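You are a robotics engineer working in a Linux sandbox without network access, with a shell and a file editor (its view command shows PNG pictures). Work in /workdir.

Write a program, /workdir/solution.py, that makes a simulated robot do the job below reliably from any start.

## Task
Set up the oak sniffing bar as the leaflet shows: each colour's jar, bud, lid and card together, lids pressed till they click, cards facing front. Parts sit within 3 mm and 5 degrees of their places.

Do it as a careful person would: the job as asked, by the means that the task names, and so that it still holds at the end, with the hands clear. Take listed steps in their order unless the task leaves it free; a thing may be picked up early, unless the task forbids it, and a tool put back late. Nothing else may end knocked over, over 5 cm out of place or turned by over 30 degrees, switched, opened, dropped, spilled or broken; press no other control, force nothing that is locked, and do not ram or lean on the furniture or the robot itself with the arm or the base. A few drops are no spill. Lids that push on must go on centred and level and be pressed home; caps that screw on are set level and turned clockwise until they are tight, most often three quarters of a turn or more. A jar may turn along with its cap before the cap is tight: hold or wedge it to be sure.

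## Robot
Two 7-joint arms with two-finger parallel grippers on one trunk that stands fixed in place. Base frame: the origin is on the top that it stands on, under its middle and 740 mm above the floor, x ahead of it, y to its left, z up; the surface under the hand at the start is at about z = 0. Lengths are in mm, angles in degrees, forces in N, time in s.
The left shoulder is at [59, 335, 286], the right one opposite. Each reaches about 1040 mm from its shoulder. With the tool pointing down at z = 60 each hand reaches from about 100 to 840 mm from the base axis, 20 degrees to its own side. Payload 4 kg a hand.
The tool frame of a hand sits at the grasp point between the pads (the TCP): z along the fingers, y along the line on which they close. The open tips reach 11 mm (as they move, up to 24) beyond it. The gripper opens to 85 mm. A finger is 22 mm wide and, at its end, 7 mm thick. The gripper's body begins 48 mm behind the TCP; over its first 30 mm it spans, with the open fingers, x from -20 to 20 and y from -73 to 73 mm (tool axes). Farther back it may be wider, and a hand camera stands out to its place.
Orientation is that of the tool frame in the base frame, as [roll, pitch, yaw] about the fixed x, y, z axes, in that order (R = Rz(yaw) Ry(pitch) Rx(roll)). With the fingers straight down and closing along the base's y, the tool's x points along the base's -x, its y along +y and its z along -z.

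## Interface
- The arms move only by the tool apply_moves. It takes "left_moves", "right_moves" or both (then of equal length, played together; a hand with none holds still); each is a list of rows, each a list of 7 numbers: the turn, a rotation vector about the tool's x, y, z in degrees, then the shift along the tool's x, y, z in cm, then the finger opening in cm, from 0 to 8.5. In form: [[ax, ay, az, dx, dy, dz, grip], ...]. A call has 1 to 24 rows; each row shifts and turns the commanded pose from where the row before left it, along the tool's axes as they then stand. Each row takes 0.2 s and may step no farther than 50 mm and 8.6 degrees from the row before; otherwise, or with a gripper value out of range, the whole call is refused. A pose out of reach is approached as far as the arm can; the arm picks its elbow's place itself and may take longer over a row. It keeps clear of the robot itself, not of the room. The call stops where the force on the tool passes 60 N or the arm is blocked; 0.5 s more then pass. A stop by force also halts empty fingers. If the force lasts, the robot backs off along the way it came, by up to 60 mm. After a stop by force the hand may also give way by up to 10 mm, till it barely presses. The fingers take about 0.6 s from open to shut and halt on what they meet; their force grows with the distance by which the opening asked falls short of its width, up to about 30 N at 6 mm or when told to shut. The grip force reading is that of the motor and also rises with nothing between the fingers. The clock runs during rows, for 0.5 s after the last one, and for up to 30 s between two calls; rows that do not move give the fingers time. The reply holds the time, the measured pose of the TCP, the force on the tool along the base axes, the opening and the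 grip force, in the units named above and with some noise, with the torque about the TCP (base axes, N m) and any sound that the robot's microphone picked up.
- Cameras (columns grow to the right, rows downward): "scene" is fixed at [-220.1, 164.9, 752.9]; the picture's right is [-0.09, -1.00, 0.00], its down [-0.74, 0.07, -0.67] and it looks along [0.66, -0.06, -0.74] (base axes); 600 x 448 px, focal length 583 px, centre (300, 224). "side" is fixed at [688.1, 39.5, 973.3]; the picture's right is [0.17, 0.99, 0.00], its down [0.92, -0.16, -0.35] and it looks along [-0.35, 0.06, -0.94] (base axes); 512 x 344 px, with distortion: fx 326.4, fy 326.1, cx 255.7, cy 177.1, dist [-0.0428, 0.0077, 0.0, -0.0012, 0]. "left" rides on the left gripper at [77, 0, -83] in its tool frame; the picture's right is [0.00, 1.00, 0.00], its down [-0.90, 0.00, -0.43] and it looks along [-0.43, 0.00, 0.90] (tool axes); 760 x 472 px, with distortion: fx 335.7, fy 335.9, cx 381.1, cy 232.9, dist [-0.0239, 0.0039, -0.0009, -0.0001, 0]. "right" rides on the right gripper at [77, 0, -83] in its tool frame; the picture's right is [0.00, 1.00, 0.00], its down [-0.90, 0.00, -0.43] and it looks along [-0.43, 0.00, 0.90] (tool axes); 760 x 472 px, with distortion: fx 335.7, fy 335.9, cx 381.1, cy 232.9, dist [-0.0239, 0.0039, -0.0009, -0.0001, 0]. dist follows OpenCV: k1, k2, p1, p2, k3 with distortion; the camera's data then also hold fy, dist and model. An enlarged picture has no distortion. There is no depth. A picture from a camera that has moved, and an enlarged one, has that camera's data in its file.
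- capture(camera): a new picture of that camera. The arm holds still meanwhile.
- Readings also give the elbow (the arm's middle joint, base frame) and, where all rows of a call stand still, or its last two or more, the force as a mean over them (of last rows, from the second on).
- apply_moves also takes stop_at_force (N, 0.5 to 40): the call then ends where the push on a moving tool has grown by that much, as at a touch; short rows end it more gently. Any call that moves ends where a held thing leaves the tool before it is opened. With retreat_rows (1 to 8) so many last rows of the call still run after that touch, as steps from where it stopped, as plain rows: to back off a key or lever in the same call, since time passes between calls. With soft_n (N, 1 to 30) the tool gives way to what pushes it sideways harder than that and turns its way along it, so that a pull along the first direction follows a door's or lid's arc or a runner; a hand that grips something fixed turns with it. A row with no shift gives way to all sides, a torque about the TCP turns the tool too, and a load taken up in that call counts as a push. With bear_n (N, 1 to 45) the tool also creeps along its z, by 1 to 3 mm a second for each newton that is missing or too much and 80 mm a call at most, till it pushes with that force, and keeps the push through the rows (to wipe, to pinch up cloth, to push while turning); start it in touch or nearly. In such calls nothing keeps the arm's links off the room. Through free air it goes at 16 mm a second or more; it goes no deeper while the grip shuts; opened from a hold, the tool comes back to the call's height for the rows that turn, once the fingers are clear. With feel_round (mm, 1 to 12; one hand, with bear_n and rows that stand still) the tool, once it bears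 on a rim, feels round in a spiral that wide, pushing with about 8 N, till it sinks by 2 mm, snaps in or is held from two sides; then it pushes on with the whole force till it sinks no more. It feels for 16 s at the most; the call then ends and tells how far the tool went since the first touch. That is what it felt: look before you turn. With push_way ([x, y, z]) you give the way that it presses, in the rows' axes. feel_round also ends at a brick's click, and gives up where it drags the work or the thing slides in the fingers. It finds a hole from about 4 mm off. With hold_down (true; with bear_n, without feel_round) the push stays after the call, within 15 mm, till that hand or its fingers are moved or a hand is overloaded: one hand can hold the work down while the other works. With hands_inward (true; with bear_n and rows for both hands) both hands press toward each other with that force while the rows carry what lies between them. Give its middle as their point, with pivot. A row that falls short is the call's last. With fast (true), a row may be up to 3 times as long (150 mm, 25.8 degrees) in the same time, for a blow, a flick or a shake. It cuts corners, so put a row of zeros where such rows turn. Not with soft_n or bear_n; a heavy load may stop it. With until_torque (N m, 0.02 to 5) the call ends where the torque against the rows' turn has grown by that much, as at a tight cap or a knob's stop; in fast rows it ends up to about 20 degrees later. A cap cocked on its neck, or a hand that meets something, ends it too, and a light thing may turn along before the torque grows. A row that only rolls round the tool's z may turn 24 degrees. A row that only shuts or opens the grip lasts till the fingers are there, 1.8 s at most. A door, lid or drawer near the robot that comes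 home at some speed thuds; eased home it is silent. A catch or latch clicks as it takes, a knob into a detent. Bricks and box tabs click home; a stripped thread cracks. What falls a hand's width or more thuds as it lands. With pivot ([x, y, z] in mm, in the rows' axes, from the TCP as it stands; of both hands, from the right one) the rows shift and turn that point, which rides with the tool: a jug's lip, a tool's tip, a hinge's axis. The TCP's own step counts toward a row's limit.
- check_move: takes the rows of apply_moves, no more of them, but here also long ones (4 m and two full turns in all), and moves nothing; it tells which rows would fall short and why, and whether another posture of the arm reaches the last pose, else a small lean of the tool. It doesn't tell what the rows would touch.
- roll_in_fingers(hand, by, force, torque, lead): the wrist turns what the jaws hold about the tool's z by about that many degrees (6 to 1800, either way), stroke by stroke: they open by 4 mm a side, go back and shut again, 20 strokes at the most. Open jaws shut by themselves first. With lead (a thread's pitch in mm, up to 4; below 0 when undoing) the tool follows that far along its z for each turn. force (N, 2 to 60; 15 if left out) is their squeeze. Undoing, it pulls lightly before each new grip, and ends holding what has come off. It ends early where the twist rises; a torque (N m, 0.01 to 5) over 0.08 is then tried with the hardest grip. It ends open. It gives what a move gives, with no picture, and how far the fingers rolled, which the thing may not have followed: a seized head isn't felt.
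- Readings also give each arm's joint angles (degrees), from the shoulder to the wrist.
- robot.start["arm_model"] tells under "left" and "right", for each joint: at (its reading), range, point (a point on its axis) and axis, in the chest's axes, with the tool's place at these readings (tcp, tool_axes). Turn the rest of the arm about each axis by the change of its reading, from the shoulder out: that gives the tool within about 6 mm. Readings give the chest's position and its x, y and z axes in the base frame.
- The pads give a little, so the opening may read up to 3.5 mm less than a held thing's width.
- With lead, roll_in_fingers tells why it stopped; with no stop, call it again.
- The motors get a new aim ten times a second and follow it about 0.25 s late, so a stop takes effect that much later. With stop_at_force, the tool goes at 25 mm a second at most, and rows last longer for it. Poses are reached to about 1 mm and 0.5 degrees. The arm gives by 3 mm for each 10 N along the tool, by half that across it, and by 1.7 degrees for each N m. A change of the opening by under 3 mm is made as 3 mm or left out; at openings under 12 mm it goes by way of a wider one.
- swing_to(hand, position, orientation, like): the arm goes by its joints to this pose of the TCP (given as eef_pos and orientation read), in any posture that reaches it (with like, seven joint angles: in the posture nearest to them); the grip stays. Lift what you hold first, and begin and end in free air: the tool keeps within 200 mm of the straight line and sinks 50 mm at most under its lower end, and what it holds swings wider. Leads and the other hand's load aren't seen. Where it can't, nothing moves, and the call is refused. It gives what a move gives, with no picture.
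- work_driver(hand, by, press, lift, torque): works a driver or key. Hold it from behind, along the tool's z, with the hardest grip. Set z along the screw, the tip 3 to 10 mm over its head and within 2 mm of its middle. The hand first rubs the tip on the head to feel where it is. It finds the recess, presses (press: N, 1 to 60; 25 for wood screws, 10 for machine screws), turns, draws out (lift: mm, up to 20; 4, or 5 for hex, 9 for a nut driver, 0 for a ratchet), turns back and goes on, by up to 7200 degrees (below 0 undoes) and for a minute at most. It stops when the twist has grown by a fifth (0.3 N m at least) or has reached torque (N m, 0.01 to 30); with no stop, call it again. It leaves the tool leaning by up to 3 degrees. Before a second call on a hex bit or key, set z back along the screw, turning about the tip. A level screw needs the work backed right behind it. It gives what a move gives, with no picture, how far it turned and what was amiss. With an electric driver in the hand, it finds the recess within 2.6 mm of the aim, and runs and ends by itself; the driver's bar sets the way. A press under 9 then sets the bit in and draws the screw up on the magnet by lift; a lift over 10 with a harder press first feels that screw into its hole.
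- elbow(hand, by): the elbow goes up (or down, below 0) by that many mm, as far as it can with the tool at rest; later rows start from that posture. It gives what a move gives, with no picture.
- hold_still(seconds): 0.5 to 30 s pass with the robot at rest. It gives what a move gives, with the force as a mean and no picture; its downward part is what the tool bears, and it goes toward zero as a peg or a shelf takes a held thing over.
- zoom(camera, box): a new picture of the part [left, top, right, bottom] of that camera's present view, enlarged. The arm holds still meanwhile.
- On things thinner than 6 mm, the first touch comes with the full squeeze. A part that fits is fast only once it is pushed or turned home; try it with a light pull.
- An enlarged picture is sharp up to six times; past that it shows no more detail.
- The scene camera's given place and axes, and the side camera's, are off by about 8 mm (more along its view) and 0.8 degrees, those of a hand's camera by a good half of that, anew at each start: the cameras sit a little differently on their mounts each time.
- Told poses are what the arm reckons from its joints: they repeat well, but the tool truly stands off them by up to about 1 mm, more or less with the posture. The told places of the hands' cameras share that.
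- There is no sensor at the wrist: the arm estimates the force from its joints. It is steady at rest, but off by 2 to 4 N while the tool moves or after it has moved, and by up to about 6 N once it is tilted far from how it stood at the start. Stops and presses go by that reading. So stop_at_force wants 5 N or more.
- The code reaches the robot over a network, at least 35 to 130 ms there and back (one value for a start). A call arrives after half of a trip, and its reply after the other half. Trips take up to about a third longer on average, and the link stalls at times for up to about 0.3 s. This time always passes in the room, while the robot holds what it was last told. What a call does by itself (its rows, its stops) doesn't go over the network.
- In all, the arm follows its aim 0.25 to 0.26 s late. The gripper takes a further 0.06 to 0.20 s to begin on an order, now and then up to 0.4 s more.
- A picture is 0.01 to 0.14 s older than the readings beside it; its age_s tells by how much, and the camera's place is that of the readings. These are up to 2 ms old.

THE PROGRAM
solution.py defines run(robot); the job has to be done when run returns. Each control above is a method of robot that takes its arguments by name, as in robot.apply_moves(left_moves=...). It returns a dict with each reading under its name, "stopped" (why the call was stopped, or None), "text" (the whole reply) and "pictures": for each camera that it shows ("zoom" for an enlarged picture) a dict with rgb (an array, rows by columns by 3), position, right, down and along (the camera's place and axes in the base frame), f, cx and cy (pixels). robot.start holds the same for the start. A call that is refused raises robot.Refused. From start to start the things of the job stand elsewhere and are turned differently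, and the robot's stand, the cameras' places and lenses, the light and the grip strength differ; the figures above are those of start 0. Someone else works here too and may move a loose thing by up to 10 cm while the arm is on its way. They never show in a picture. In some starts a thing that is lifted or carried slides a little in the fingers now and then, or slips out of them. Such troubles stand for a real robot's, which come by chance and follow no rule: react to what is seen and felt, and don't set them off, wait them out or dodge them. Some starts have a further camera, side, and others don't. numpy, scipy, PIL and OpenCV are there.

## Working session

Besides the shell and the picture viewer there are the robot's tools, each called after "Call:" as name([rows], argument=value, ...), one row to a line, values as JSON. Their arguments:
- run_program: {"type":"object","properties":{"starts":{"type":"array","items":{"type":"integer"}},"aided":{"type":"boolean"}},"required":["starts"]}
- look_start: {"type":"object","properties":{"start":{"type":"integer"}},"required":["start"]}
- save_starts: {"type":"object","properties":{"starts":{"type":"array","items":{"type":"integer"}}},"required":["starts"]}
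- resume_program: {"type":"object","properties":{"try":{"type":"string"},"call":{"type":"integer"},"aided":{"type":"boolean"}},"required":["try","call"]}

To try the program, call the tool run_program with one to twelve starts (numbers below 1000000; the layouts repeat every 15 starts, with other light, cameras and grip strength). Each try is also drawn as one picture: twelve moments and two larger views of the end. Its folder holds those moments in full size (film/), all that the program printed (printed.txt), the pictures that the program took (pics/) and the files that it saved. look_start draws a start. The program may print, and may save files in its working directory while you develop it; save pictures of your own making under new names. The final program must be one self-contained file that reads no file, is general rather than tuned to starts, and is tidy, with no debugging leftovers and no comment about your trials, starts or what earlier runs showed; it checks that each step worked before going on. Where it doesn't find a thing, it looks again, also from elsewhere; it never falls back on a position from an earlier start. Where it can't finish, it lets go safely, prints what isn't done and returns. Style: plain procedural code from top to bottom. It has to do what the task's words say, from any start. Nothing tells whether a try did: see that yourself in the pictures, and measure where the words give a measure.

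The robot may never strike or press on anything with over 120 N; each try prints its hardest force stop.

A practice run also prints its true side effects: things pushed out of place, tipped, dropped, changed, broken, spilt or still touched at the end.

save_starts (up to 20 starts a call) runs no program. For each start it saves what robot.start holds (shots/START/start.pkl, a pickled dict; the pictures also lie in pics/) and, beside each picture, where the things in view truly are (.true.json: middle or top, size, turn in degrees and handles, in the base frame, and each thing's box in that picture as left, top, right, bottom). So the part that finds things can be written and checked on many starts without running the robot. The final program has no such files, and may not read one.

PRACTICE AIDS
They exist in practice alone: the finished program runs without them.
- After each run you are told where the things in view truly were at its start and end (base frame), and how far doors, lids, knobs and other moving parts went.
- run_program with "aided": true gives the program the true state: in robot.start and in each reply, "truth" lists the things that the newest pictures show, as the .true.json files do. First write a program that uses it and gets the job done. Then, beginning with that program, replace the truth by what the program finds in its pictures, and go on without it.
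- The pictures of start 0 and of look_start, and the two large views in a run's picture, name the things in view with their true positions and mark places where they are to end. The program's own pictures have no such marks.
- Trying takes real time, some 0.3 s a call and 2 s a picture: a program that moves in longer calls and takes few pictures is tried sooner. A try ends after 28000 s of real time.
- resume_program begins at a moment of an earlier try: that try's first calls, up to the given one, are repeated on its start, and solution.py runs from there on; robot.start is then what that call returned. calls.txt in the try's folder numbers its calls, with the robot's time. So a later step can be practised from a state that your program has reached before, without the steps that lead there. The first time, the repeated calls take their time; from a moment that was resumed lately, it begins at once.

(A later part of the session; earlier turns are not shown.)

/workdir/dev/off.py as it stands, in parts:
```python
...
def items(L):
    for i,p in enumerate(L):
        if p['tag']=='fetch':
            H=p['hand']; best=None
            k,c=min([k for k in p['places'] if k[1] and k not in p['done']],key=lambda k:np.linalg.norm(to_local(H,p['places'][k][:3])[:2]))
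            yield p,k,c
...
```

Call:
run_program(starts=[60,61,62,63,64,65,66,67,68,69,70,71])

```text
start 60: the simulator could not run this start; take another

start 61: the program ran to its end; ended at 974 s after 789 calls; force stops 0; side effects: none; picture: runs/084_start61/film.png
truly, at the start (base frame, mm): oak jar bar middle [340.0, -18.0, 14.0], turned -20.0 degrees; green sniffing jar middle [48.0, 102.0, 26.0], turned -55.0 degrees; green bud middle [416.0, -390.0, 14.0], turned 56.0 degrees; green name card middle [544.0, -236.0, 63.0], turned -75.0 degrees; orange sniffing jar middle [146.0, 86.0, 26.0], turned -26.0 degrees; orange bud middle [328.0, -351.0, 14.0], turned 70.0 degrees; orange name card middle [580.0, -227.0, 63.0], turned -75.0 degrees; purple sniffing jar middle [130.0, -114.0, 26.0], turned -61.0 degrees; purple bud middle [372.0, -371.0, 14.0], turned 84.0 degrees; purple name card middle [507.0, -246.0, 63.0], turned -75.0 degrees; green lens lid middle [205.0, 165.0, 8.0], turned -62.0 degrees; orange lens lid middle [112.0, 182.0, 8.0], turned -45.0 degrees; purple lens lid middle [184.0, 311.0, 8.0], turned -40.0 degrees; card holder middle [542.0, -237.0, 13.0], turned -75.0 degrees; leaflet middle [510.0, 179.0, 133.0], turned -50.0 degrees; sample tray middle [372.0, -371.0, 4.0], turned -24.0 degrees
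truly, at the end (base frame, mm): oak jar bar middle [340.0, -18.0, 14.0], turned -20.0 degrees; green sniffing jar middle [248.0, 7.0, 41.0], turned -121.0 degrees; green bud middle [247.0, 8.0, 45.0], turned 164.0 degrees; green name card middle [264.0, 55.0, 73.0], turned -20.0 degrees; orange sniffing jar middle [338.0, -25.0, 41.0], turned -32.0 degrees; orange bud middle [338.0, -23.0, 44.0], turned 158.0 degrees; orange name card middle [355.0, 23.0, 73.0], turned -20.0 degrees; purple sniffing jar middle [429.0, -57.0, 41.0], turned 44.0 degrees; purple bud middle [428.0, -58.0, 45.0], turned 161.0 degrees; purple name card middle [446.0, -10.0, 73.0], turned -20.0 degrees; green lens lid middle [248.0, 7.0, 69.0], turned -81.0 degrees; orange lens lid middle [338.0, -25.0, 69.0], turned -49.0 degrees; purple lens lid middle [429.0, -57.0, 69.0], turned -40.0 degrees
Trouble with the green bud: it slips out of the fingers
Trouble with the orange bud: it slips out of the fingers
Trouble with the purple lid: the hand lost its load or was stopped on its way up

start 62: the program ran to its end; ended at 729 s after 562 calls; force stops 0; side effects: none; picture: runs/084_start62/film.png
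truly, at the start (base frame, mm): oak jar bar middle [354.0, -40.0, 14.0], turned -24.0 degrees; green sniffing jar middle [17.0, 147.0, 26.0], turned -73.0 degrees; green bud middle [490.0, -410.0, 14.0], turned -3.0 degrees; green name card middle [572.0, -171.0, 63.0], turned -51.0 degrees; orange sniffing jar middle [135.0, 88.0, 26.0], turned -44.0 degrees; orange bud middle [477.0, -315.0, 14.0], turned 11.0 degrees; orange name card middle [601.0, -147.0, 63.0], turned -51.0 degrees; purple sniffing jar middle [86.0, -65.0, 26.0], turned -77.0 degrees; purple bud middle [483.0, -362.0, 14.0], turned 25.0 degrees; purple name card middle [542.0, -195.0, 63.0], turned -51.0 degrees; green lens lid middle [215.0, 190.0, 8.0], turned -72.0 degrees; orange lens lid middle [93.0, 190.0, 8.0], turned -38.0 degrees; purple lens lid middle [294.0, 261.0, 8.0], turned -67.0 degrees; leaflet middle [554.0, 116.0, 133.0], turned -44.0 degrees; card holder middle [571.0, -172.0, 13.0], turned -51.0 degrees; sample tray middle [483.0, -362.0, 4.0], turned -83.0 degrees
truly, at the end (base frame, mm): oak jar bar middle [354.0, -40.0, 14.0], turned -24.0 degrees; green sniffing jar middle [264.0, -8.0, 41.0], turned -82.0 degrees; green bud middle [264.0, -9.0, 45.0], turned -22.0 degrees; green name card middle [285.0, 39.0, 73.0], turned -24.0 degrees; orange sniffing jar middle [352.0, -48.0, 41.0], turned -40.0 degrees; orange bud middle [352.0, -47.0, 45.0], turned -24.0 degrees; orange name card middle [372.0, -2.0, 73.0], turned -25.0 degrees; purple sniffing jar middle [439.0, -87.0, 41.0], turned 22.0 degrees; purple bud middle [441.0, -88.0, 45.0], turned -23.0 degrees; purple name card middle [459.0, -41.0, 73.0], turned -25.0 degrees; green lens lid middle [264.0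, -8.0, 69.0], turned 129.0 degrees; orange lens lid middle [352.0, -48.0, 69.0], turned -46.0 degrees; purple lens lid middle [439.0, -87.0, 69.0], turned -61.0 degrees

start 63: the program ran to its end; ended at 943 s after 685 calls; force stops 0; side effects: none; picture: runs/084_start63/film.png
truly, at the start (base frame, mm): oak jar bar middle [302.0, -53.0, 14.0], turned -64.0 degrees; green sniffing jar middle [-6.0, 116.0, 26.0], turned -29.0 degrees; green bud middle [336.0, -415.0, 14.0], turned 14.0 degrees; green name card middle [528.0, -175.0, 63.0], turned -9.0 degrees; orange sniffing jar middle [136.0, 130.0, 26.0], turned -39.0 degrees; orange bud middle [297.0, -327.0, 14.0], turned 28.0 degrees; orange name card middle [534.0, -138.0, 63.0], turned -9.0 degrees; purple sniffing jar middle [93.0, -53.0, 26.0], turned -45.0 degrees; purple bud middle [316.0, -371.0, 14.0], turned 42.0 degrees; purple name card middle [522.0, -213.0, 63.0], turned -9.0 degrees; green lens lid middle [297.0, 169.0, 8.0], turned -51.0 degrees; orange lens lid middle [53.0, 188.0, 8.0], turned -53.0 degrees; purple lens lid middle [150.0, 260.0, 8.0], turned -56.0 degrees; leaflet middle [509.0, 195.0, 133.0], turned -49.0 degrees; card holder middle [528.0, -177.0, 13.0], turned -9.0 degrees; sample tray middle [316.0, -371.0, 4.0], turned -66.0 degrees
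truly, at the end (base frame, mm): oak jar bar middle [302.0, -53.0, 14.0], turned -64.0 degrees; green sniffing jar middle [253.0, 30.0, 41.0], turned -47.0 degrees; green bud middle [252.0, 29.0, 45.0], turned 123.0 degrees; green name card middle [298.0, 51.0, 73.0], turned -63.0 degrees; orange sniffing jar middle [295.0, -56.0, 41.0], turned -69.0 degrees; orange bud middle [294.0, -57.0, 45.0], turned 121.0 degrees; orange name card middle [341.0, -35.0, 73.0], turned -64.0 degrees; purple sniffing jar middle [338.0, -143.0, 41.0], turned -106.0 degrees; purple bud middle [336.0, -142.0, 45.0], turned 116.0 degrees; purple name card middle [384.0, -119.0, 73.0], turned -64.0 degrees; green lens lid middle [253.0, 30.0, 69.0], turned -115.0 degrees; orange lens lid middle [295.0, -56.0, 69.0], turned 138.0 degrees; purple lens lid middle [338.0, -143.0, 69.0], turned -30.0 degrees
Trouble with the green bud: it slips out of the fingers
Trouble with the purple lid: the fingers met something

start 64: the program ran to its end; ended at 1048 s after 812 calls; force stops 0; side effects: none; picture: runs/084_start64/film.png
truly, at the start (base frame, mm): oak jar bar middle [343.0, -86.0, 14.0], turned -39.0 degrees; green sniffing jar middle [40.0, 129.0, 26.0], turned -5.0 degrees; green bud middle [453.0, -451.0, 14.0], turned 39.0 degrees; green name card middle [514.0, -233.0, 63.0], turned -52.0 degrees; orange sniffing jar middle [195.0, 110.0, 26.0], turned -53.0 degrees; orange bud middle [381.0, -388.0, 14.0], turned 53.0 degrees; orange name card middle [544.0, -210.0, 63.0], turned -52.0 degrees; purple sniffing jar middle [109.0, 2.0, 26.0], turned -68.0 degrees; purple bud middle [417.0, -420.0, 14.0], turned 67.0 degrees; purple name card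 middle [484.0, -256.0, 63.0], turned -52.0 degrees; green lens lid middle [299.0, 180.0, 8.0], turned -68.0 degrees; orange lens lid middle [129.0, 158.0, 8.0], turned -45.0 degrees; purple lens lid middle [181.0, 226.0, 8.0], turned -70.0 degrees; leaflet middle [602.0, 49.0, 133.0], turned -53.0 degrees; sample tray middle [417.0, -420.0, 4.0], turned -41.0 degrees; card holder middle [513.0, -234.0, 13.0], turned -52.0 degrees
truly, at the end (base frame, mm): oak jar bar middle [343.0, -86.0, 14.0], turned -39.0 degrees; green sniffing jar middle [264.0, -32.0, 41.0], turned -103.0 degrees; green bud middle [262.0, -31.0, 45.0], turned 142.0 degrees; green name card middle [295.0, 8.0, 73.0], turned -39.0 degrees; orange sniffing jar middle [338.0, -91.0, 41.0], turned 118.0 degrees; orange bud middle [336.0, -93.0, 44.0], turned 142.0 degrees; orange name card middle [370.0, -52.0, 73.0], turned -39.0 degrees; purple sniffing jar middle [413.0, -152.0, 41.0], turned 73.0 degrees; purple bud middle [413.0, -151.0, 45.0], turned 141.0 degrees; purple name card middle [445.0, -112.0, 73.0], turned -39.0 degrees; green lens lid middle [264.0, -32.0, 69.0], turned -107.0 degrees; orange lens lid middle [338.0, -91.0, 69.0], turned -84.0 degrees; purple lens lid middle [413.0, -152.0, 69.0], turned 146.0 degrees
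Trouble with the green bud: it slips out of the fingers
Trouble with the orange bud: it slips out of the fingers
Trouble with the orange bud: it is not seen in its jar

start 65: the program ran to its end; ended at 757 s after 643 calls; force stops 0; side effects: none; picture: runs/084_start65/film.png
truly, at the start (base frame, mm): oak jar bar middle [322.0, -47.0, 14.0], turned -56.0 degrees; green sniffing jar middle [20.0, 129.0, 26.0], turned -65.0 degrees; green bud middle [326.0, -326.0, 14.0], turned 74.0 degrees; green name card middle [527.0, -223.0, 63.0], turned -58.0 degrees; orange sniffing jar middle [172.0, 96.0, 26.0], turned -53.0 degrees; orange bud middle [231.0, -316.0, 14.0], turned 88.0 degrees; orange name card middle [560.0, -203.0, 63.0], turned -58.0 degrees; purple sniffing jar middle [72.0, -127.0, 26.0], turned -48.0 degrees; purple bud middle [279.0, -321.0, 14.0], turned 102.0 degrees; purple name card middle [495.0, -244.0, 63.0], turned -58.0 degrees; green lens lid middle [258.0, 179.0, 8.0], turned -44.0 degrees; orange lens lid middle [86.0, 202.0, 8.0], turned -66.0 degrees; purple lens lid middle [178.0, 244.0, 8.0], turned -28.0 degrees; leaflet middle [606.0, 100.0, 133.0], turned -47.0 degrees; card holder middle [526.0, -224.0, 13.0], turned -58.0 degrees; sample tray middle [279.0, -321.0, 4.0], turned -6.0 degrees
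truly, at the end (base frame, mm): oak jar bar middle [322.0, -47.0, 14.0], turned -56.0 degrees; green sniffing jar middle [262.0, 27.0, 41.0], turned -90.0 degrees; green bud middle [261.0, 28.0, 45.0], turned 125.0 degrees; green name card middle [303.0, 55.0, 73.0], turned -56.0 degrees; orange sniffing jar middle [316.0, -52.0, 41.0], turned 40.0 degrees; orange bud middle [314.0, -51.0, 45.0], turned 128.0 degrees; orange name card middle [358.0, -23.0, 73.0], turned -55.0 degrees; purple sniffing jar middle [370.0, -131.0, 41.0], turned -14.0 degrees; purple bud middle [369.0, -129.0, 45.0], turned 124.0 degrees; purple name card middle [412.0, -102.0, 73.0], turned -56.0 degrees; green lens lid middle [262.0, 27.0, 69.0], turned -69.0 degrees; orange lens lid middle [316.0, -52.0, 69.0], turned -107.0 degrees; purple lens lid middle [370.0, -131.0, 69.0], turned -24.0 degrees

start 66: the program ran to its end; ended at 1049 s after 841 calls; force stops 0; side effects: none; picture: runs/084_start66/film.png
truly, at the start (base frame, mm): oak jar bar middle [342.0, -66.0, 14.0], turned -50.0 degrees; green sniffing jar middle [16.0, 133.0, 26.0], turned -60.0 degrees; green bud middle [423.0, -354.0, 14.0], turned 38.0 degrees; green name card middle [567.0, -270.0, 63.0], turned -58.0 degrees; orange sniffing jar middle [141.0, 97.0, 26.0], turned -78.0 degrees; orange bud middle [352.0, -290.0, 14.0], turned 52.0 degrees; orange name card middle [599.0, -249.0, 63.0], turned -58.0 degrees; purple sniffing jar middle [77.0, -125.0, 26.0], turned -6.0 degrees; purple bud middle [387.0, -322.0, 14.0], turned 66.0 degrees; purple name card middle [535.0, -290.0, 63.0], turned -58.0 degrees; green lens lid middle [303.0, 240.0, 8.0], turned -63.0 degrees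; orange lens lid middle [213.0, 181.0, 8.0], turned -69.0 degrees; purple lens lid middle [182.0, 319.0, 8.0], turned -29.0 degrees; leaflet middle [550.0, 85.0, 133.0], turned -36.0 degrees; sample tray middle [387.0, -322.0, 4.0], turned -42.0 degrees; card holder middle [566.0, -270.0, 13.0], turned -58.0 degrees
truly, at the end (base frame, mm): oak jar bar middle [342.0, -66.0, 14.0], turned -50.0 degrees; green sniffing jar middle [274.0, 2.0, 41.0], turned -158.0 degrees; green bud middle [273.0, 3.0, 45.0], turned 135.0 degrees; green name card middle [314.0, 35.0, 73.0], turned -50.0 degrees; orange sniffing jar middle [335.0, -71.0, 41.0], turned -157.0 degrees; orange bud middle [334.0, -71.0, 45.0], turned 132.0 degrees; orange name card middle [375.0, -38.0, 73.0], turned -50.0 degrees; purple sniffing jar middle [398.0, -145.0, 41.0], turned 6.0 degrees; purple bud middle [397.0, -146.0, 45.0], turned 132.0 degrees; purple name card middle [436.0, -111.0, 73.0], turned -50.0 degrees; green lens lid middle [274.0, 2.0, 69.0], turned -99.0 degrees; orange lens lid middle [335.0, -71.0, 69.0], turned -149.0 degrees; purple lens lid middle [398.0, -145.0, 69.0], turned -82.0 degrees
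Trouble with the green jar: stopped in row 6 (right hand): the held thing left the tool; the commanded pose is now the measured one
Trouble with the green bud: it slips out of the fingers
Trouble with the green lid: the hand lost its load or was stopped on its way up
Trouble with the orange card: the hand lost its load or was stopped on its way up

start 67: the program ran to its end; ended at 829 s after 837 calls; force stops 0; side effects: none; picture: runs/084_start67/film.png
truly, at the start (base frame, mm): oak jar bar middle [442.0, 55.0, 14.0], turned -76.0 degrees; green sniffing jar middle [206.0, 356.0, 26.0], turned -114.0 degrees; green bud middle [259.0, -323.0, 14.0], turned -6.0 degrees; green name card middle [500.0, -216.0, 63.0], turned -76.0 degrees; orange sniffing jar middle [403.0, 293.0, 26.0], turned -96.0 degrees; orange bud middle [252.0, -228.0, 14.0], turned 8.0 degrees; orange name card middle [537.0, -207.0, 63.0], turned -76.0 degrees; purple sniffing jar middle [292.0, 244.0, 26.0], turned -84.0 degrees; purple bud middle [255.0, -275.0, 14.0], turned 22.0 degrees; purple name card middle [463.0, -225.0, 63.0], turned -76.0 degrees; green lens lid middle [491.0, 287.0, 8.0], turned -85.0 degrees; orange lens lid middle [348.0, 370.0, 8.0], turned -76.0 degrees; purple lens lid middle [552.0, 377.0, 8.0], turned -113.0 degrees; card holder middle [499.0, -216.0, 13.0], turned -76.0 degrees; leaflet middle [695.0, 92.0, 133.0], turned -87.0 degrees; sample tray middle [255.0, -276.0, 4.0], turned -86.0 degrees
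truly, at the end (base frame, mm): oak jar bar middle [442.0, 55.0, 14.0], turned -76.0 degrees; green sniffing jar middle [412.0, 146.0, 41.0], turned 165.0 degrees; green bud middle [411.0, 148.0, 45.0], turned -80.0 degrees; green name card middle [461.0, 159.0, 73.0], turned -76.0 degrees; orange sniffing jar middle [435.0, 53.0, 41.0], turned 39.0 degrees; orange bud middle [435.0, 53.0, 45.0], turned -78.0 degrees; orange name card middle [484.0, 66.0, 73.0], turned -76.0 degrees; purple sniffing jar middle [457.0, -40.0, 41.0], turned -157.0 degrees; purple bud middle [458.0, -38.0, 45.0], turned 105.0 degrees; purple name card middle [507.0, -28.0, 73.0], turned -76.0 degrees; green lens lid middle [412.0, 146.0, 69.0], turned -131.0 degrees; orange lens lid middle [435.0, 53.0, 69.0], turned -137.0 degrees; purple lens lid middle [457.0, -40.0, 69.0], turned -144.0 degrees; stock carton middle [400.0, -670.0, 45.0], turned -93.0 degrees
Trouble with the green bud: it slips out of the fingers

start 68: the program ran to its end; ended at 820 s after 639 calls; force stops 0; side effects: sb bud orange broken; picture: runs/084_start68/film.png
truly, at the start (base frame, mm): oak jar bar middle [292.0, -77.0, 14.0], turned -37.0 degrees; green sniffing jar middle [2.0, 148.0, 26.0], turned -65.0 degrees; green bud middle [388.0, -388.0, 14.0], turned 32.0 degrees; green name card middle [525.0, -196.0, 63.0], turned -51.0 degrees; orange sniffing jar middle [144.0, 124.0, 26.0], turned -32.0 degrees; orange bud middle [324.0, -317.0, 14.0], turned 46.0 degrees; orange name card middle [554.0, -172.0, 63.0], turned -51.0 degrees; purple sniffing jar middle [37.0, -88.0, 26.0], turned -38.0 degrees; purple bud middle [356.0, -353.0, 14.0], turned 60.0 degrees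; purple name card middle [495.0, -219.0, 63.0], turned -51.0 degrees; green lens lid middle [234.0, 192.0, 8.0], turned -53.0 degrees; orange lens lid middle [64.0, 91.0, 8.0], turned -52.0 degrees; purple lens lid middle [75.0, 203.0, 8.0], turned -27.0 degrees; leaflet middle [520.0, 172.0, 133.0], turned -51.0 degrees; sample tray middle [356.0, -353.0, 4.0], turned -48.0 degrees; card holder middle [524.0, -196.0, 13.0], turned -51.0 degrees
truly, at the end (base frame, mm): oak jar bar middle [292.0, -77.0, 14.0], turned -37.0 degrees; green sniffing jar middle [210.0, -26.0, 41.0], turned -71.0 degrees; green bud middle [209.0, -26.0, 45.0], turned 145.0 degrees; green name card middle [241.0, 15.0, 73.0], turned -37.0 degrees; orange sniffing jar middle [287.0, -83.0, 41.0], turned 156.0 degrees; orange bud middle [287.0, -82.0, 45.0], turned 143.0 degrees; orange name card middle [318.0, -42.0, 73.0], turned -37.0 degrees; purple sniffing jar middle [365.0, -141.0, 41.0], turned -32.0 degrees; purple bud middle [364.0, -141.0, 45.0], turned -34.0 degrees; purple name card middle [395.0, -100.0, 73.0], turned -37.0 degrees; green lens lid middle [210.0, -26.0, 69.0], turned -90.0 degrees; orange lens lid middle [287.0, -83.0, 69.0], turned -45.0 degrees; purple lens lid middle [365.0, -141.0, 69.0], turned 116.0 degrees

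start 69: the program ran to its end; ended at 1173 s after 884 calls; force stops 0; side effects: none; picture: runs/084_start69/film.png
truly, at the start (base frame, mm): oak jar bar middle [360.0, -47.0, 14.0], turned -48.0 degrees; green sniffing jar middle [54.0, 110.0, 26.0], turned -51.0 degrees; green bud middle [476.0, -345.0, 14.0], turned 47.0 degrees; green name card middle [560.0, -210.0, 63.0], turned -51.0 degrees; orange sniffing jar middle [179.0, 91.0, 26.0], turned -41.0 degrees; orange bud middle [395.0, -293.0, 14.0], turned 61.0 degrees; orange name card middle [589.0, -186.0, 63.0], turned -51.0 degrees; purple sniffing jar middle [134.0, -54.0, 26.0], turned -52.0 degrees; purple bud middle [436.0, -319.0, 14.0], turned 75.0 degrees; purple name card middle [530.0, -234.0, 63.0], turned -51.0 degrees; green lens lid middle [247.0, 203.0, 8.0], turned -49.0 degrees; orange lens lid middle [123.0, 156.0, 8.0], turned -65.0 degrees; purple lens lid middle [191.0, 319.0, 8.0], turned -23.0 degrees; leaflet middle [550.0, 138.0, 133.0], turned -49.0 degrees; sample tray middle [436.0, -319.0, 4.0], turned -33.0 degrees; card holder middle [559.0, -211.0, 13.0], turned -51.0 degrees
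truly, at the end (base frame, mm): oak jar bar middle [360.0, -47.0, 14.0], turned -48.0 degrees; green sniffing jar middle [289.0, 20.0, 41.0], turned -119.0 degrees; green bud middle [288.0, 19.0, 45.0], turned 133.0 degrees; green name card middle [327.0, 53.0, 73.0], turned -48.0 degrees; orange sniffing jar middle [353.0, -52.0, 41.0], turned -135.0 degrees; orange bud middle [353.0, -52.0, 45.0], turned 134.0 degrees; orange name card middle [392.0, -17.0, 73.0], turned -48.0 degrees; purple sniffing jar middle [419.0, -122.0, 41.0], turned -71.0 degrees; purple bud middle [417.0, -122.0, 45.0], turned 132.0 degrees; purple name card middle [457.0, -89.0, 73.0], turned -48.0 degrees; green lens lid middle [289.0, 20.0, 69.0], turned -98.0 degrees; orange lens lid middle [353.0, -52.0, 69.0], turned -52.0 degrees; purple lens lid middle [419.0, -122.0, 69.0], turned -131.0 degrees
Trouble with the green jar: the hand lost its load or was stopped on its way up
Trouble with the green bud: the hand lost its load or was stopped on its way up
Trouble with the orange bud: it slips out of the fingers
Trouble with the orange bud: it slips out of the fingers
Trouble with the orange bud: it slips out of the fingers

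start 70: the program ran to its end; ended at 863 s after 608 calls; force stops 0; side effects: none; picture: runs/084_start70/film.png
truly, at the start (base frame, mm): oak jar bar middle [359.0, -45.0, 14.0], turned -31.0 degrees; green sniffing jar middle [-19.0, 131.0, 26.0], turned -64.0 degrees; green bud middle [320.0, -353.0, 14.0], turned 28.0 degrees; green name card middle [573.0, -264.0, 63.0], turned -50.0 degrees; orange sniffing jar middle [157.0, 79.0, 26.0], turned -41.0 degrees; orange bud middle [260.0, -278.0, 14.0], turned 42.0 degrees; orange name card middle [602.0, -239.0, 63.0], turned -50.0 degrees; purple sniffing jar middle [121.0, -120.0, 26.0], turned -25.0 degrees; purple bud middle [290.0, -316.0, 14.0], turned 56.0 degrees; purple name card middle [544.0, -288.0, 63.0], turned -50.0 degrees; green lens lid middle [225.0, 128.0, 8.0], turned -56.0 degrees; orange lens lid middle [69.0, 187.0, 8.0], turned -73.0 degrees; purple lens lid middle [311.0, 246.0, 8.0], turned -66.0 degrees; leaflet middle [555.0, 82.0, 133.0], turned -45.0 degrees; card holder middle [572.0, -264.0, 13.0], turned -50.0 degrees; sample tray middle [290.0, -316.0, 4.0], turned -52.0 degrees
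truly, at the end (base frame, mm): oak jar bar middle [359.0, -45.0, 14.0], turned -31.0 degrees; green sniffing jar middle [273.0, -4.0, 41.0], turned 176.0 degrees; green bud middle [272.0, -4.0, 45.0], turned 151.0 degrees; green name card middle [299.0, 41.0, 73.0], turned -31.0 degrees; orange sniffing jar middle [355.0, -52.0, 41.0], turned -143.0 degrees; orange bud middle [355.0, -51.0, 45.0], turned 153.0 degrees; orange name card middle [381.0, -7.0, 73.0], turned -31.0 degrees; purple sniffing jar middle [437.0, -101.0, 41.0], turned 3.0 degrees; purple bud middle [436.0, -100.0, 45.0], turned 152.0 degrees; purple name card middle [465.0, -57.0, 73.0], turned -31.0 degrees; green lens lid middle [273.0, -4.0, 69.0], turned -56.0 degrees; orange lens lid middle [355.0, -52.0, 69.0], turned -120.0 degrees; purple lens lid middle [437.0, -101.0, 69.0], turned -95.0 degrees
Trouble with the orange lid: stopped in row 8 (right hand): the held thing left the tool; the commanded pose is now the measured one

start 71: the program ran to its end; ended at 794 s after 635 calls; force stops 0; side effects: none; picture: runs/084_start71/film.png
truly, at the start (base frame, mm): oak jar bar middle [350.0, -74.0, 14.0], turned -51.0 degrees; green sniffing jar middle [78.0, 55.0, 26.0], turned -20.0 degrees; green bud middle [479.0, -392.0, 14.0], turned 8.0 degrees; green name card middle [539.0, -210.0, 63.0], turned -46.0 degrees; orange sniffing jar middle [199.0, 56.0, 26.0], turned -47.0 degrees; orange bud middle [449.0, -300.0, 14.0], turned 22.0 degrees; orange name card middle [566.0, -183.0, 63.0], turned -46.0 degrees; purple sniffing jar middle [107.0, -86.0, 26.0], turned -36.0 degrees; purple bud middle [464.0, -346.0, 14.0], turned 36.0 degrees;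 purple name card middle [511.0, -237.0, 63.0], turned -46.0 degrees; green lens lid middle [295.0, 169.0, 8.0], turned -64.0 degrees; orange lens lid middle [126.0, 166.0, 8.0], turned -46.0 degrees; purple lens lid middle [201.0, 246.0, 8.0], turned -23.0 degrees; leaflet middle [576.0, 22.0, 133.0], turned -38.0 degrees; card holder middle [538.0, -211.0, 13.0], turned -46.0 degrees; sample tray middle [463.0, -346.0, 4.0], turned -72.0 degrees
truly, at the end (base frame, mm): oak jar bar middle [350.0, -74.0, 14.0], turned -51.0 degrees; green sniffing jar middle [283.0, -3.0, 41.0], turned 17.0 degrees; green bud middle [283.0, -3.0, 45.0], turned 129.0 degrees; green name card middle [323.0, 28.0, 73.0], turned -52.0 degrees; orange sniffing jar middle [343.0, -79.0, 41.0], turned -52.0 degrees; orange bud middle [343.0, -78.0, 45.0], turned 130.0 degrees; orange name card middle [384.0, -47.0, 73.0], turned -51.0 degrees; purple sniffing jar middle [404.0, -152.0, 41.0], turned -86.0 degrees; purple bud middle [403.0, -152.0, 45.0], turned 128.0 degrees; purple name card middle [444.0, -121.0, 73.0], turned -51.0 degrees; green lens lid middle [283.0, -3.0, 69.0], turned -70.0 degrees; orange lens lid middle [343.0, -79.0, 69.0], turned -127.0 degrees; purple lens lid middle [404.0, -152.0, 69.0], turned -118.0 degrees
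```

```bash
cd /workdir; ls runs/084_start68 runs/084_start68/film | head -30; cat > dev/judge.py <<'E'
import sys,numpy as np
# line: start bar(x y yaw) then per colour: jar(x y) bud(x y yaw) card(x y yaw); lids share the jar's x, y
for line in open(sys.argv[1]):
    v=list(map(float,line.split())); s=int(v[0]); bx,by,a=v[1:4]; c,n=np.cos(np.radians(a)),np.sin(np.radians(a)); out=[]; worst=[0,0]
    for i in range(3):
        w=v[4+8*i:12+8*i]; t=''
        for k,x,y,yaw,y0 in(('j',w[0],w[1],a,-8),('b',*w[2:5],-8),('c',*w[5:8],42)):
            dx,dy=c*(x-bx)+n*(y-by)-(i-1)*96,-n*(x-bx)+c*(y-by)-y0; d=np.hypot(dx,dy); r=(yaw-a+90)%180-90 if k=='b' else (yaw-a+180)%360-180
            worst=[max(worst[0],d),max(worst[1],abs(r))]; t+=' %s%.1f'%(k,d)+('/%d'%r if k!='j' else '')+('!' if d>2.6 or abs(r)>4 else '')
        out.append(t)
    print(s,'|'.join(out),' worst %.1f mm %d deg'%tuple(worst))
E
cat > dev/e084.txt <<'E'
61 340 -18 -20 248 7 247 8 164 264 55 -20 338 -25 338 -23 158 355 23 -20 429 -57 428 -58 161 446 -10 -20
62 354 -40 -24 264 -8 264 -9 -22 285 39 -24 352 -48 352 -47 -24 372 -2 -25 439 -87 441 -88 -23 459 -41 -25
63 302 -53 -64 253 30 252 29 123 298 51 -63 295 -56 294 -57 121 341 -35 -64 338 -143 336 -142 116 384 -119 -64
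64 343 -86 -39 264 -32 262 -31 142 295 8 -39 338 -91 336 -93 142 370 -52 -39 413 -152 413 -151 141 445 -112 -39
65 322 -47 -56 262 27 261 28 125 303 55 -56 316 -52 314 -51 128 358 -23 -55 370 -131 369 -129 124 412 -102 -56
66 342 -66 -50 274 2 273 3 135 314 35 -50 335 -71 334 -71 132 375 -38 -50 398 -145 397 -146 132 436 -111 -50
67 442 55 -76 412 146 411 148 -80 461 159 -76 435 53 435 53 -78 484 66 -76 457 -40 458 -38 105 507 -28 -76
68 292 -77 -37 210 -26 209 -26 145 241 15 -37 287 -83 287 -82 143 318 -42 -37 365 -141 364 -141 -34 395 -100 -37
69 360 -47 -48 289 20 288 19 133 327 53 -48 353 -52 353 -52 134 392 -17 -48 419 -122 417 -122 132 457 -89 -48
70 359 -45 -31 273 -4 272 -4 151 299 41 -31 355 -52 355 -51 153 381 -7 -31 437 -101 436 -100 152 465 -57 -31
71 350 -74 -51 283 -3 283 -3 129 323 28 -52 343 -79 343 -78 130 384 -47 -51 404 -152 403 -152 128 444 -121 -51
E
python3 dev/judge.py dev/e084.txt; head -c 1500 runs/084_start68/calls.txt; ls runs/084_start68/pics | wc -l
```

```text
runs/084_start68:
calls.txt
film
film.png
pics
printed.txt
solution.py

runs/084_start68/film:
00_0s.png
01_44s.png
02_70s.png
03_111s.png
04_144s.png
05_206s.png
06_261s.png
07_364s.png
08_451s.png
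09_618s.png
10_722s.png
11_820s.png
61  j1.0 b0.7/4 c0.7/0| j0.9 b2.6/-2! c1.7/0| j2.0 b0.6/1 c2.0/0  worst 2.6 mm 4 deg
62  j1.0 b1.2/2 c2.3/0| j1.4 b1.3/0 c1.0/-1| j0.8 b3.0/1! c0.4/-1  worst 3.0 mm 2 deg
63  j0.4 b1.1/7! c0.8/1| j0.5 b0.9/5! c1.3/0| j1.1 b1.2/0 c2.9/0!  worst 2.9 mm 7 deg
64  j0.7 b1.6/1 c1.0/0| j1.2 b2.1/1 c1.5/0| j0.8 b1.7/0 c2.0/0  worst 2.1 mm 1 deg
65  j1.2 b0.7/1 c1.1/0| j0.8 b1.4/4 c1.3/1| j1.0 b2.1/0 c1.9/0  worst 2.1 mm 4 deg
66  j0.4 b1.3/5! c1.6/0| j0.9 b1.9/2 c1.3/0| j0.5 b1.4/2 c1.5/0  worst 1.9 mm 5 deg
67  j1.0 b1.8/-4 c1.6/0| j0.8 b0.8/-2 c1.5/0| j0.5 b2.2/1 c1.0/0  worst 2.2 mm 4 deg
68  j0.6 b1.6/2 c0.8/0| j0.4 b1.4/0 c1.6/0| j1.2 b0.2/3 c1.6/0  worst 1.6 mm 3 deg
69  j1.3 b1.8/1 c0.6/0| j1.1 b1.1/2 c2.1/0| j1.8 b2.1/0 c2.0/0  worst 2.1 mm 2 deg
70  j1.6 b1.7/2 c0.9/0| j0.2 b0.9/4 c2.0/0| j0.3 b1.7/3 c2.5/0  worst 2.5 mm 4 deg
71  j1.5 b1.5/0 c1.2/-1| j0.8 b1.3/1 c1.5/0| j1.7 b2.0/-1 c1.5/0  worst 2.0 mm 1 deg
1 1.2 s apply_moves
2 2.2 s apply_moves
3 2.9 s apply_moves
4 10.7 s swing_to
5 11.4 s apply_moves
6 19.0 s swing_to
7 19.1 s check_move
8 21.4 s apply_moves
9 21.5 s capture
10 21.7 s check_move
11 27.1 s apply_moves
12 28.2 s apply_moves
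13 28.3 s capture
14 28.4 s check_move
15 33.8 s apply_moves
16 36.2 s apply_moves
17 36.3 s check_move
18 38.7 s apply_moves
19 38.7 s capture
20 38.9 s check_move
21 44.3 s apply_moves
22 45.5 s apply_moves
23 45.5 s capture
24 46.7 s check_move
25 50.3 s apply_moves
26 50.4 s capture
27 50.5 s check_move
28 56.0 s apply_moves
29 57.2 s apply_moves
30 57.3 s capture
31 57.4 s check_move
32 59.8 s apply_moves
33 59.9 s capture
34 60.0 s check_move
35 64.8 s apply_moves
36 64.9 s capture
37 65.0 s check_move
38 69.8 s apply_moves
39 69.8 s capture
40 70.0 s check_move
41 72.4 s apply_moves
42 72.5 s capture
43 72.6 s check_move
44 77.4 s apply_moves
45 77.5 s capture
46 77.7 s check_move
47 82.5 s apply_moves
48 82.6 s capture
49 84.4 s check_move
50 90.6 s apply_moves
51 91.7 s apply_moves
52 91.8 s check_move
53 96.7 s apply_moves
54 96.8 s capture
55 96.9 s check_move
56 102.3 s apply_moves
57 103.4 s apply_moves
58 103.5 s capture
59 103.7 s check_move
60 106.0 s apply_moves
61 106.1 s capture
62 106.2 s check_move
63 111.0 s apply_moves
64 111.1 s capture
65 111.2 s check_move
66 116.0 s apply_moves
67 116.1 s capture
68 116.2 s check_move
69 118.6 s apply_moves
70 118.7 s capture
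71 118.8 s check_move
72 123.5 s apply_moves
73 123.6 s230
```

```bash
cd /workdir; for s in 68 63 66 62; do echo "== $s"; awk '{c=substr($4,1,1); if($4=="apply_moves")c="."; if($4=="check_move")c=""; if($4=="capture")c="c"; if($4=="hold_still")c=" H"$1" "; if($4=="zoom")c=" Z"$1" "; printf "%s",c}' runs/084_start$s/calls.txt | grep -oE " H.* Z[0-9]+ .{0,20}"; done; ls runs/084_start68/pics | grep -i zoom; cat runs/084_start68/printed.txt
```

```text
== 68
 H184 ..c.....c.....c......c.c.c....................................... H252 ..c.....c.....c.....c....c........c.c.c.............................. H324 ..c..c.......c..c Z344 ...........c Z359 .c Z363 .c Z367 .........c Z380 .........c Z393 .c.c.....c....c.c...
== 63
 H198 ...c..c..c.....c.....c.c............... H242 .......... H253 ..c..c......c.c...c.................. H293 ..c..c......c.c..c............ H326 ..c.c..........c.c Z347 .......c Z358 .......c Z369 .c Z373 ........c Z385 .......c Z396 .c Z400 .......c Z411 .c...c....c.....c...
== 66
 H226 ...c.c.c.....c.......c....c.................. H276 ..c.....c.....c......c.c...c.................... H327 ..c....c..........c.c..c............ H366 ..c.c......c.c Z383 ...........c Z398 .c Z402 .......c Z413 ..........c Z427 .........c Z440 .......c Z451 .c Z455 ........c Z467 .c.c......c..c..c...
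== 62
 H169 ..c...c..........c.c.c...................... H216 ..c...c......c.c.c.................... H257 ..c...c......c..c Z277 .......c Z288 .......c Z299 ...........c Z314 .c Z318 .c Z322 .c.c.....c....c...c.
385_zoom.json
385_zoom.png
401_zoom.json
401_zoom.png
405_zoom.json
405_zoom.png
409_zoom.json
409_zoom.png
423_zoom.json
423_zoom.png
436_zoom.json
436_zoom.png
```

```bash
cd /workdir; cat > solution.py <<'E'
def run(robot):
    r = robot.capture(camera="scene")
    for t in r.get("truth", []):
        if "bud" in t["name"]:
            print(t)
E
```

```text
(no output)
```

Call:
resume_program(try="084_start68", call=344, aided=true)

```text
start 68: the program ran to its end; ended at 492 s after 1 calls; force stops 0; side effects: sb bud orange broken; picture: runs/085_start68/film.png
truly, at the start (base frame, mm): oak jar bar middle [292.0, -77.0, 14.0], turned -37.0 degrees; green sniffing jar middle [2.0, 148.0, 26.0], turned -65.0 degrees; green bud middle [388.0, -388.0, 14.0], turned 32.0 degrees; green name card middle [525.0, -196.0, 63.0], turned -51.0 degrees; orange sniffing jar middle [144.0, 124.0, 26.0], turned -32.0 degrees; orange bud middle [324.0, -317.0, 14.0], turned 46.0 degrees; orange name card middle [554.0, -172.0, 63.0], turned -51.0 degrees; purple sniffing jar middle [37.0, -88.0, 26.0], turned -38.0 degrees; purple bud middle [356.0, -353.0, 14.0], turned 60.0 degrees; purple name card middle [495.0, -219.0, 63.0], turned -51.0 degrees; green lens lid middle [234.0, 192.0, 8.0], turned -53.0 degrees; orange lens lid middle [64.0, 91.0, 8.0], turned -52.0 degrees; purple lens lid middle [75.0, 203.0, 8.0], turned -27.0 degrees; leaflet middle [520.0, 172.0, 133.0], turned -51.0 degrees; sample tray middle [356.0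, -353.0, 4.0], turned -48.0 degrees; card holder middle [524.0, -196.0, 13.0], turned -51.0 degrees
truly, at the end (base frame, mm): oak jar bar middle [292.0, -77.0, 14.0], turned -37.0 degrees; green sniffing jar middle [211.0, -27.0, 41.0], turned -71.0 degrees; green bud middle [208.0, -27.0, 45.0], turned 144.0 degrees; green name card middle [525.0, -196.0, 63.0], turned -51.0 degrees; orange sniffing jar middle [286.0, -84.0, 41.0], turned 156.0 degrees; orange bud middle [286.0, -83.0, 45.0], turned 143.0 degrees; orange name card middle [554.0, -172.0, 63.0], turned -51.0 degrees; purple sniffing jar middle [364.0, -142.0, 41.0], turned -32.0 degrees; purple bud middle [366.0, -145.0, 45.0], turned -38.0 degrees; purple name card middle [495.0, -219.0, 63.0], turned -51.0 degrees; green lens lid middle [234.0, 192.0, 8.0], turned -53.0 degrees; orange lens lid middle [64.0, 91.0, 8.0], turned -52.0 degrees; purple lens lid middle [75.0, 203.0, 8.0], turned -27.0 degrees; card holder middle [524.0, -196.0, 13.0], turned -51.0 degrees; sample tray middle [356.0, -353.0, 4.0], turned -48.0 degrees; leaflet middle [520.0, 172.0, 133.0], turned -51.0 degrees
{'name': 'green bud', 'centre': [208.0, -27.0, 45.0], 'size': [34.0, 22.0, 19.0], 'yaw': 144.0, 'tilt': 0, 'foot_top_z': [35.0, 54.0]}
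{'name': 'orange bud', 'centre': [286.0, -83.0, 45.0], 'size': [34.0, 22.0, 19.0], 'yaw': 143.0, 'tilt': 0, 'foot_top_z': [35.0, 54.0]}
{'name': 'purple bud', 'centre': [366.0, -145.0, 45.0], 'size': [34.0, 22.0, 19.0], 'yaw': -38.0, 'tilt': 0, 'foot_top_z': [35.0, 54.0]}
```

```bash
cd /workdir; sed -n '205,285p' runs/084_start68/calls.txt | awk '{printf "%s:%s%s ",$1,$2,substr($4,1,2)}'; cat > solution.py <<'E'
def run(robot):
    print({k: v for k, v in robot.start.items() if k.startswith("right") or k.startswith("left_f")})
    r = robot.capture(camera="right")
    for t in r.get("truth", []):
        if "orange bud" in t["name"]:
            print(t)
E
```

```text
205:312.0ap 206:313.4ap 207:313.5ca 208:313.8ch 209:317.5ap 210:317.6ca 211:319.5ap 212:319.6ca 213:320.5ap 214:321.2ap 215:322.0ap 216:322.8ap 217:323.6ap 218:327.1ap 219:328.1ap 220:332.6ap 221:333.6ap 222:334.4ap 223:335.2ap 224:336.8ap 225:338.1ap 226:339.5ap 227:340.9ap 228:342.3ap 229:343.6ap 230:345.0ap 231:346.4ap 232:347.8ap 233:349.6ap 234:351.0ap 235:352.4ap 236:353.8ap 237:355.1ap 238:356.5ap 239:357.9ap 240:359.3ap 241:360.7ap 242:362.7ap 243:364.1ap 244:365.4ap 245:366.8ap 246:368.2ap 247:369.6ap 248:370.9ap 249:372.3ap 250:373.7ap 251:374.7ap 252:378.3ho 253:379.4ap 254:379.5ch 255:384.3ap 256:384.4ca 257:385.9ap 258:386.7ap 259:387.5ap 260:388.2ap 261:389.0ap 262:389.1ca 263:390.0ap 264:390.7ap 265:391.5ap 266:392.3ap 267:393.1ap 268:393.2ca 269:394.1ap 270:394.9ap 271:395.6ap 272:396.4ap 273:397.2ap 274:397.3ca 275:398.2ap 276:398.9ap 277:399.7ap 278:400.5ap 279:400.5ca 280:401.6ap 281:402.4ap 282:405.4ap 283:406.2ap 284:407.1ap 285:407.9ap 
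```

Call:
resume_program(try="084_start68", call=252, aided=true)

```text
start 68: the program ran to its end; ended at 378 s after 1 calls; force stops 0; side effects: sb bud orange broken; sb bud orange is still touched; picture: runs/086_start68/film.png
truly, at the start (base frame, mm): oak jar bar middle [292.0, -77.0, 14.0], turned -37.0 degrees; green sniffing jar middle [2.0, 148.0, 26.0], turned -65.0 degrees; green bud middle [388.0, -388.0, 14.0], turned 32.0 degrees; green name card middle [525.0, -196.0, 63.0], turned -51.0 degrees; orange sniffing jar middle [144.0, 124.0, 26.0], turned -32.0 degrees; orange bud middle [324.0, -317.0, 14.0], turned 46.0 degrees; orange name card middle [554.0, -172.0, 63.0], turned -51.0 degrees; purple sniffing jar middle [37.0, -88.0, 26.0], turned -38.0 degrees; purple bud middle [356.0, -353.0, 14.0], turned 60.0 degrees; purple name card middle [495.0, -219.0, 63.0], turned -51.0 degrees; green lens lid middle [234.0, 192.0, 8.0], turned -53.0 degrees; orange lens lid middle [64.0, 91.0, 8.0], turned -52.0 degrees; purple lens lid middle [75.0, 203.0, 8.0], turned -27.0 degrees; leaflet middle [520.0, 172.0, 133.0], turned -51.0 degrees; sample tray middle [356.0, -353.0, 4.0], turned -48.0 degrees; card holder middle [524.0, -196.0, 13.0], turned -51.0 degrees
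truly, at the end (base frame, mm): oak jar bar middle [292.0, -77.0, 14.0], turned -37.0 degrees; green sniffing jar middle [211.0, -27.0, 41.0], turned -71.0 degrees; green bud middle [208.0, -27.0, 45.0], turned 144.0 degrees; green name card middle [525.0, -196.0, 63.0], turned -51.0 degrees; orange sniffing jar middle [286.0, -84.0, 41.0], turned 156.0 degrees; orange bud middle [325.0, -316.0, 19.0], turned 47.0 degrees; orange name card middle [554.0, -172.0, 63.0], turned -51.0 degrees; purple sniffing jar middle [364.0, -140.0, 41.0], turned -31.0 degrees; purple bud middle [356.0, -353.0, 14.0], turned 60.0 degrees; purple name card middle [495.0, -219.0, 63.0], turned -51.0 degrees; green lens lid middle [234.0, 192.0, 8.0], turned -53.0 degrees; orange lens lid middle [64.0, 91.0, 8.0], turned -52.0 degrees; purple lens lid middle [75.0, 203.0, 8.0], turned -27.0 degrees; sample tray middle [356.0, -353.0, 4.0], turned -48.0 degrees; card holder middle [524.0, -196.0, 13.0], turned -51.0 degrees
{'left_ft_force': [-0.6, -0.9, 0.6], 'left_finger_gap': 68.8, 'left_finger_force': 0.1, 'right_eef_pos': [324.6, -317.5, 48.9], 'right_orientation': [-179.9, -0.2, 46.6], 'right_ft_force': [1.1, -0.3, 0.8], 'right_mean force': [1.01, -0.46, 0.85], 'right_moment': [0.12, 0.26, 0.15], 'right_finger_gap': 10.5, 'right_finger_force': 1.5, 'right_joint angles': [-3.6, 26.7, -7.5, 139.1, 12.6, 14.6, 31.4], 'right_elbow': [248.1, -347.1, 662.0]}
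{'name': 'orange bud', 'centre': [325.0, -316.0, 19.0], 'size': [34.0, 22.0, 19.0], 'yaw': 47.0, 'tilt': 0, 'foot_top_z': [9.0, 28.0]}
```

Call:
resume_program(try="084_start68", call=223, aided=true)

```text
start 68: the program ran to its end; ended at 335 s after 1 calls; force stops 0; side effects: none; picture: runs/087_start68/film.png
truly, at the start (base frame, mm): oak jar bar middle [292.0, -77.0, 14.0], turned -37.0 degrees; green sniffing jar middle [2.0, 148.0, 26.0], turned -65.0 degrees; green bud middle [388.0, -388.0, 14.0], turned 32.0 degrees; green name card middle [525.0, -196.0, 63.0], turned -51.0 degrees; orange sniffing jar middle [144.0, 124.0, 26.0], turned -32.0 degrees; orange bud middle [324.0, -317.0, 14.0], turned 46.0 degrees; orange name card middle [554.0, -172.0, 63.0], turned -51.0 degrees; purple sniffing jar middle [37.0, -88.0, 26.0], turned -38.0 degrees; purple bud middle [356.0, -353.0, 14.0], turned 60.0 degrees; purple name card middle [495.0, -219.0, 63.0], turned -51.0 degrees; green lens lid middle [234.0, 192.0, 8.0], turned -53.0 degrees; orange lens lid middle [64.0, 91.0, 8.0], turned -52.0 degrees; purple lens lid middle [75.0, 203.0, 8.0], turned -27.0 degrees; leaflet middle [520.0, 172.0, 133.0], turned -51.0 degrees; sample tray middle [356.0, -353.0, 4.0], turned -48.0 degrees; card holder middle [524.0, -196.0, 13.0], turned -51.0 degrees
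truly, at the end (base frame, mm): oak jar bar middle [292.0, -77.0, 14.0], turned -37.0 degrees; green sniffing jar middle [211.0, -27.0, 41.0], turned -71.0 degrees; green bud middle [208.0, -27.0, 45.0], turned 144.0 degrees; green name card middle [525.0, -196.0, 63.0], turned -51.0 degrees; orange sniffing jar middle [286.0, -84.0, 41.0], turned 156.0 degrees; orange bud middle [324.0, -317.0, 14.0], turned 46.0 degrees; orange name card middle [554.0, -172.0, 63.0], turned -51.0 degrees; purple sniffing jar middle [364.0, -140.0, 41.0], turned -31.0 degrees; purple bud middle [356.0, -353.0, 14.0], turned 60.0 degrees; purple name card middle [495.0, -219.0, 63.0], turned -51.0 degrees; green lens lid middle [234.0, 192.0, 8.0], turned -53.0 degrees; orange lens lid middle [64.0, 91.0, 8.0], turned -52.0 degrees; purple lens lid middle [75.0, 203.0, 8.0], turned -27.0 degrees; sample tray middle [356.0, -353.0, 4.0], turned -48.0 degrees; card holder middle [524.0, -196.0, 13.0], turned -51.0 degrees
{'left_ft_force': [-0.4, -0.6, 0.6], 'left_finger_gap': 68.8, 'left_finger_force': 0.1, 'right_eef_pos': [325.3, -317.8, 44.3], 'right_orientation': [-180.0, -0.3, 46.6], 'right_ft_force': [-0.4, -0.1, 1.1], 'right_moment': [0.02, 0.06, -0.02], 'right_finger_gap': 25.5, 'right_finger_force': 0.0, 'right_joint angles': [-3.3, 27.6, -6.9, 139.4, 12.9, 13.3, 31.2], 'right_elbow': [254.0, -346.0, 658.8], "right joints allow a turn about the tool's z of": [300.0, -210.0]}
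{'name': 'orange bud', 'centre': [324.0, -317.0, 14.0], 'size': [34.0, 22.0, 19.0], 'yaw': 46.0, 'tilt': 0, 'foot_top_z': [4.0, 23.0]}
```

```bash
cd /workdir; cat > solution.py <<'E'
import numpy as np
def run(robot):
    for n, o in enumerate(np.arange(13.5, 10.2, -0.125)):
        r = robot.apply_moves(right_moves=[[0,0,0,0,0,0,x/10] for x in (o+3.2,o+3.2,o,o)])
        t = [t for t in r.get("truth", []) if "orange bud" in t["name"]]
        print(224+n, o, r["right_finger_gap"], r["right_finger_force"], r["right_ft_force"], r["right_eef_pos"][2], round(r["clock"],1), r["stopped"] or "", r.get("heard") or "")
E
grep -h "^grip" runs/07[25]_*/said.txt | awk '{printf "%s %s %s %s; ",$3,$4,$5,$6}'
```

```text
g4.1 a10.1 f0.1 p-10; g4.1 a20.8 f2.7 p19; g4.2 a20.4 f1.9 p-10; g4.1 a21.3 f1.3 p0; g4.0 a11.1 f1.3 p0; g3.9 a21.8 f1.3 p0; g4.0 a21.6 f1.3 p0; g3.9 a20.7 f2.2 p0; g3.9 a10.1 f0.7 p0; g3.9 a21.9 f1.2 p9; g4.2 a22.2 f1.3 p0; g3.9 a21.1 f1.6 p0; g3.9 a20.8 f1.7 p0; g4.0 a19.9 f0.4 p0; g3.8 a19.9 f1.2 p9; g3.9 a10.6 f5.1 p-9; g3.9 a20.9 f1.4 p0; g4.2 a20.1 f2.5 p9; g4.1 a21.8 f1.2 p-9; g4.0 a20.4 f2.4 p-9; g4.2 a12.1 f1.3 p0; g4.0 a11.8 f1.7 p-9; g4.3 a11.8 f1.7 p0; g3.7 a11.0 f1.6 p0; g4.0 a11.5 f4.5 p0; g4.0 a10.1 f0.7 p0; g4.1 a21.9 f1.2 p0; g4.4 a10.1 f0.2 p-9; g4.2 a21.6 f1.2 p0; g4.3 a20.7 f1.6 p0; g4.4 a21.4 f1.2 p0; a11.0 f1.7 p0 f0.1; a20.6 f1.4 p0 f0.0; a20.4 f11.9 p0 f0.1; a20.2 f1.2 p0 f0.7; a20.7 f1.2 p0 f0.1; a19.9 f1.0 p0 f0.9; a20.6 f1.8 p0 f2.9; a11.0 f1.4 p0 f0.0; a20.0 f2.2 p0 f0.1; a19.9 f1.6 p0 f0.0; a21.4 f1.5 p0 f0.1; a21.0 f1.8 p0 f0.7; a20.7 f2.7 p0 f1.9; a20.7 f2.4 p0 f1.5; a10.4 f1.8 p0 f0.8; a10.1 f0.0 p20 f0.1; a20.5 f3.2 p-9 f2.5; a21.6 f1.3 p0 f0.9; a21.1 f2.2 p-9 f1.6; a10.2 f1.2 p0 f0.1; a21.1 f1.2 p0 f0.2; a20.2 f3.1 p0 f1.5; a21.4 f1.2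 p0 f0.8; a21.0 f1.3 p0 f0.4; a19.9 f0.6 p0 f0.4; a19.9 f0.5 p0 f0.5; a11.2 f1.2 p0 f1.4; a12.5 f1.3 p0 f1.0; a12.0 f1.5 p0 f1.2; a11.6 f1.9 p0 f1.5; a12.1 f1.7 p-9 f0.8; a11.8 f1.9 p0 f1.2; a12.2 f1.4 p0 f1.3; a11.9 f1.4 p0 f1.2; a11.8 f1.3 p0 f1.0; a10.9 f2.5 p0 f2.1; a12.5 f2.0 p-9 f1.1; a12.5 f1.7 p-9 f1.1; 
```

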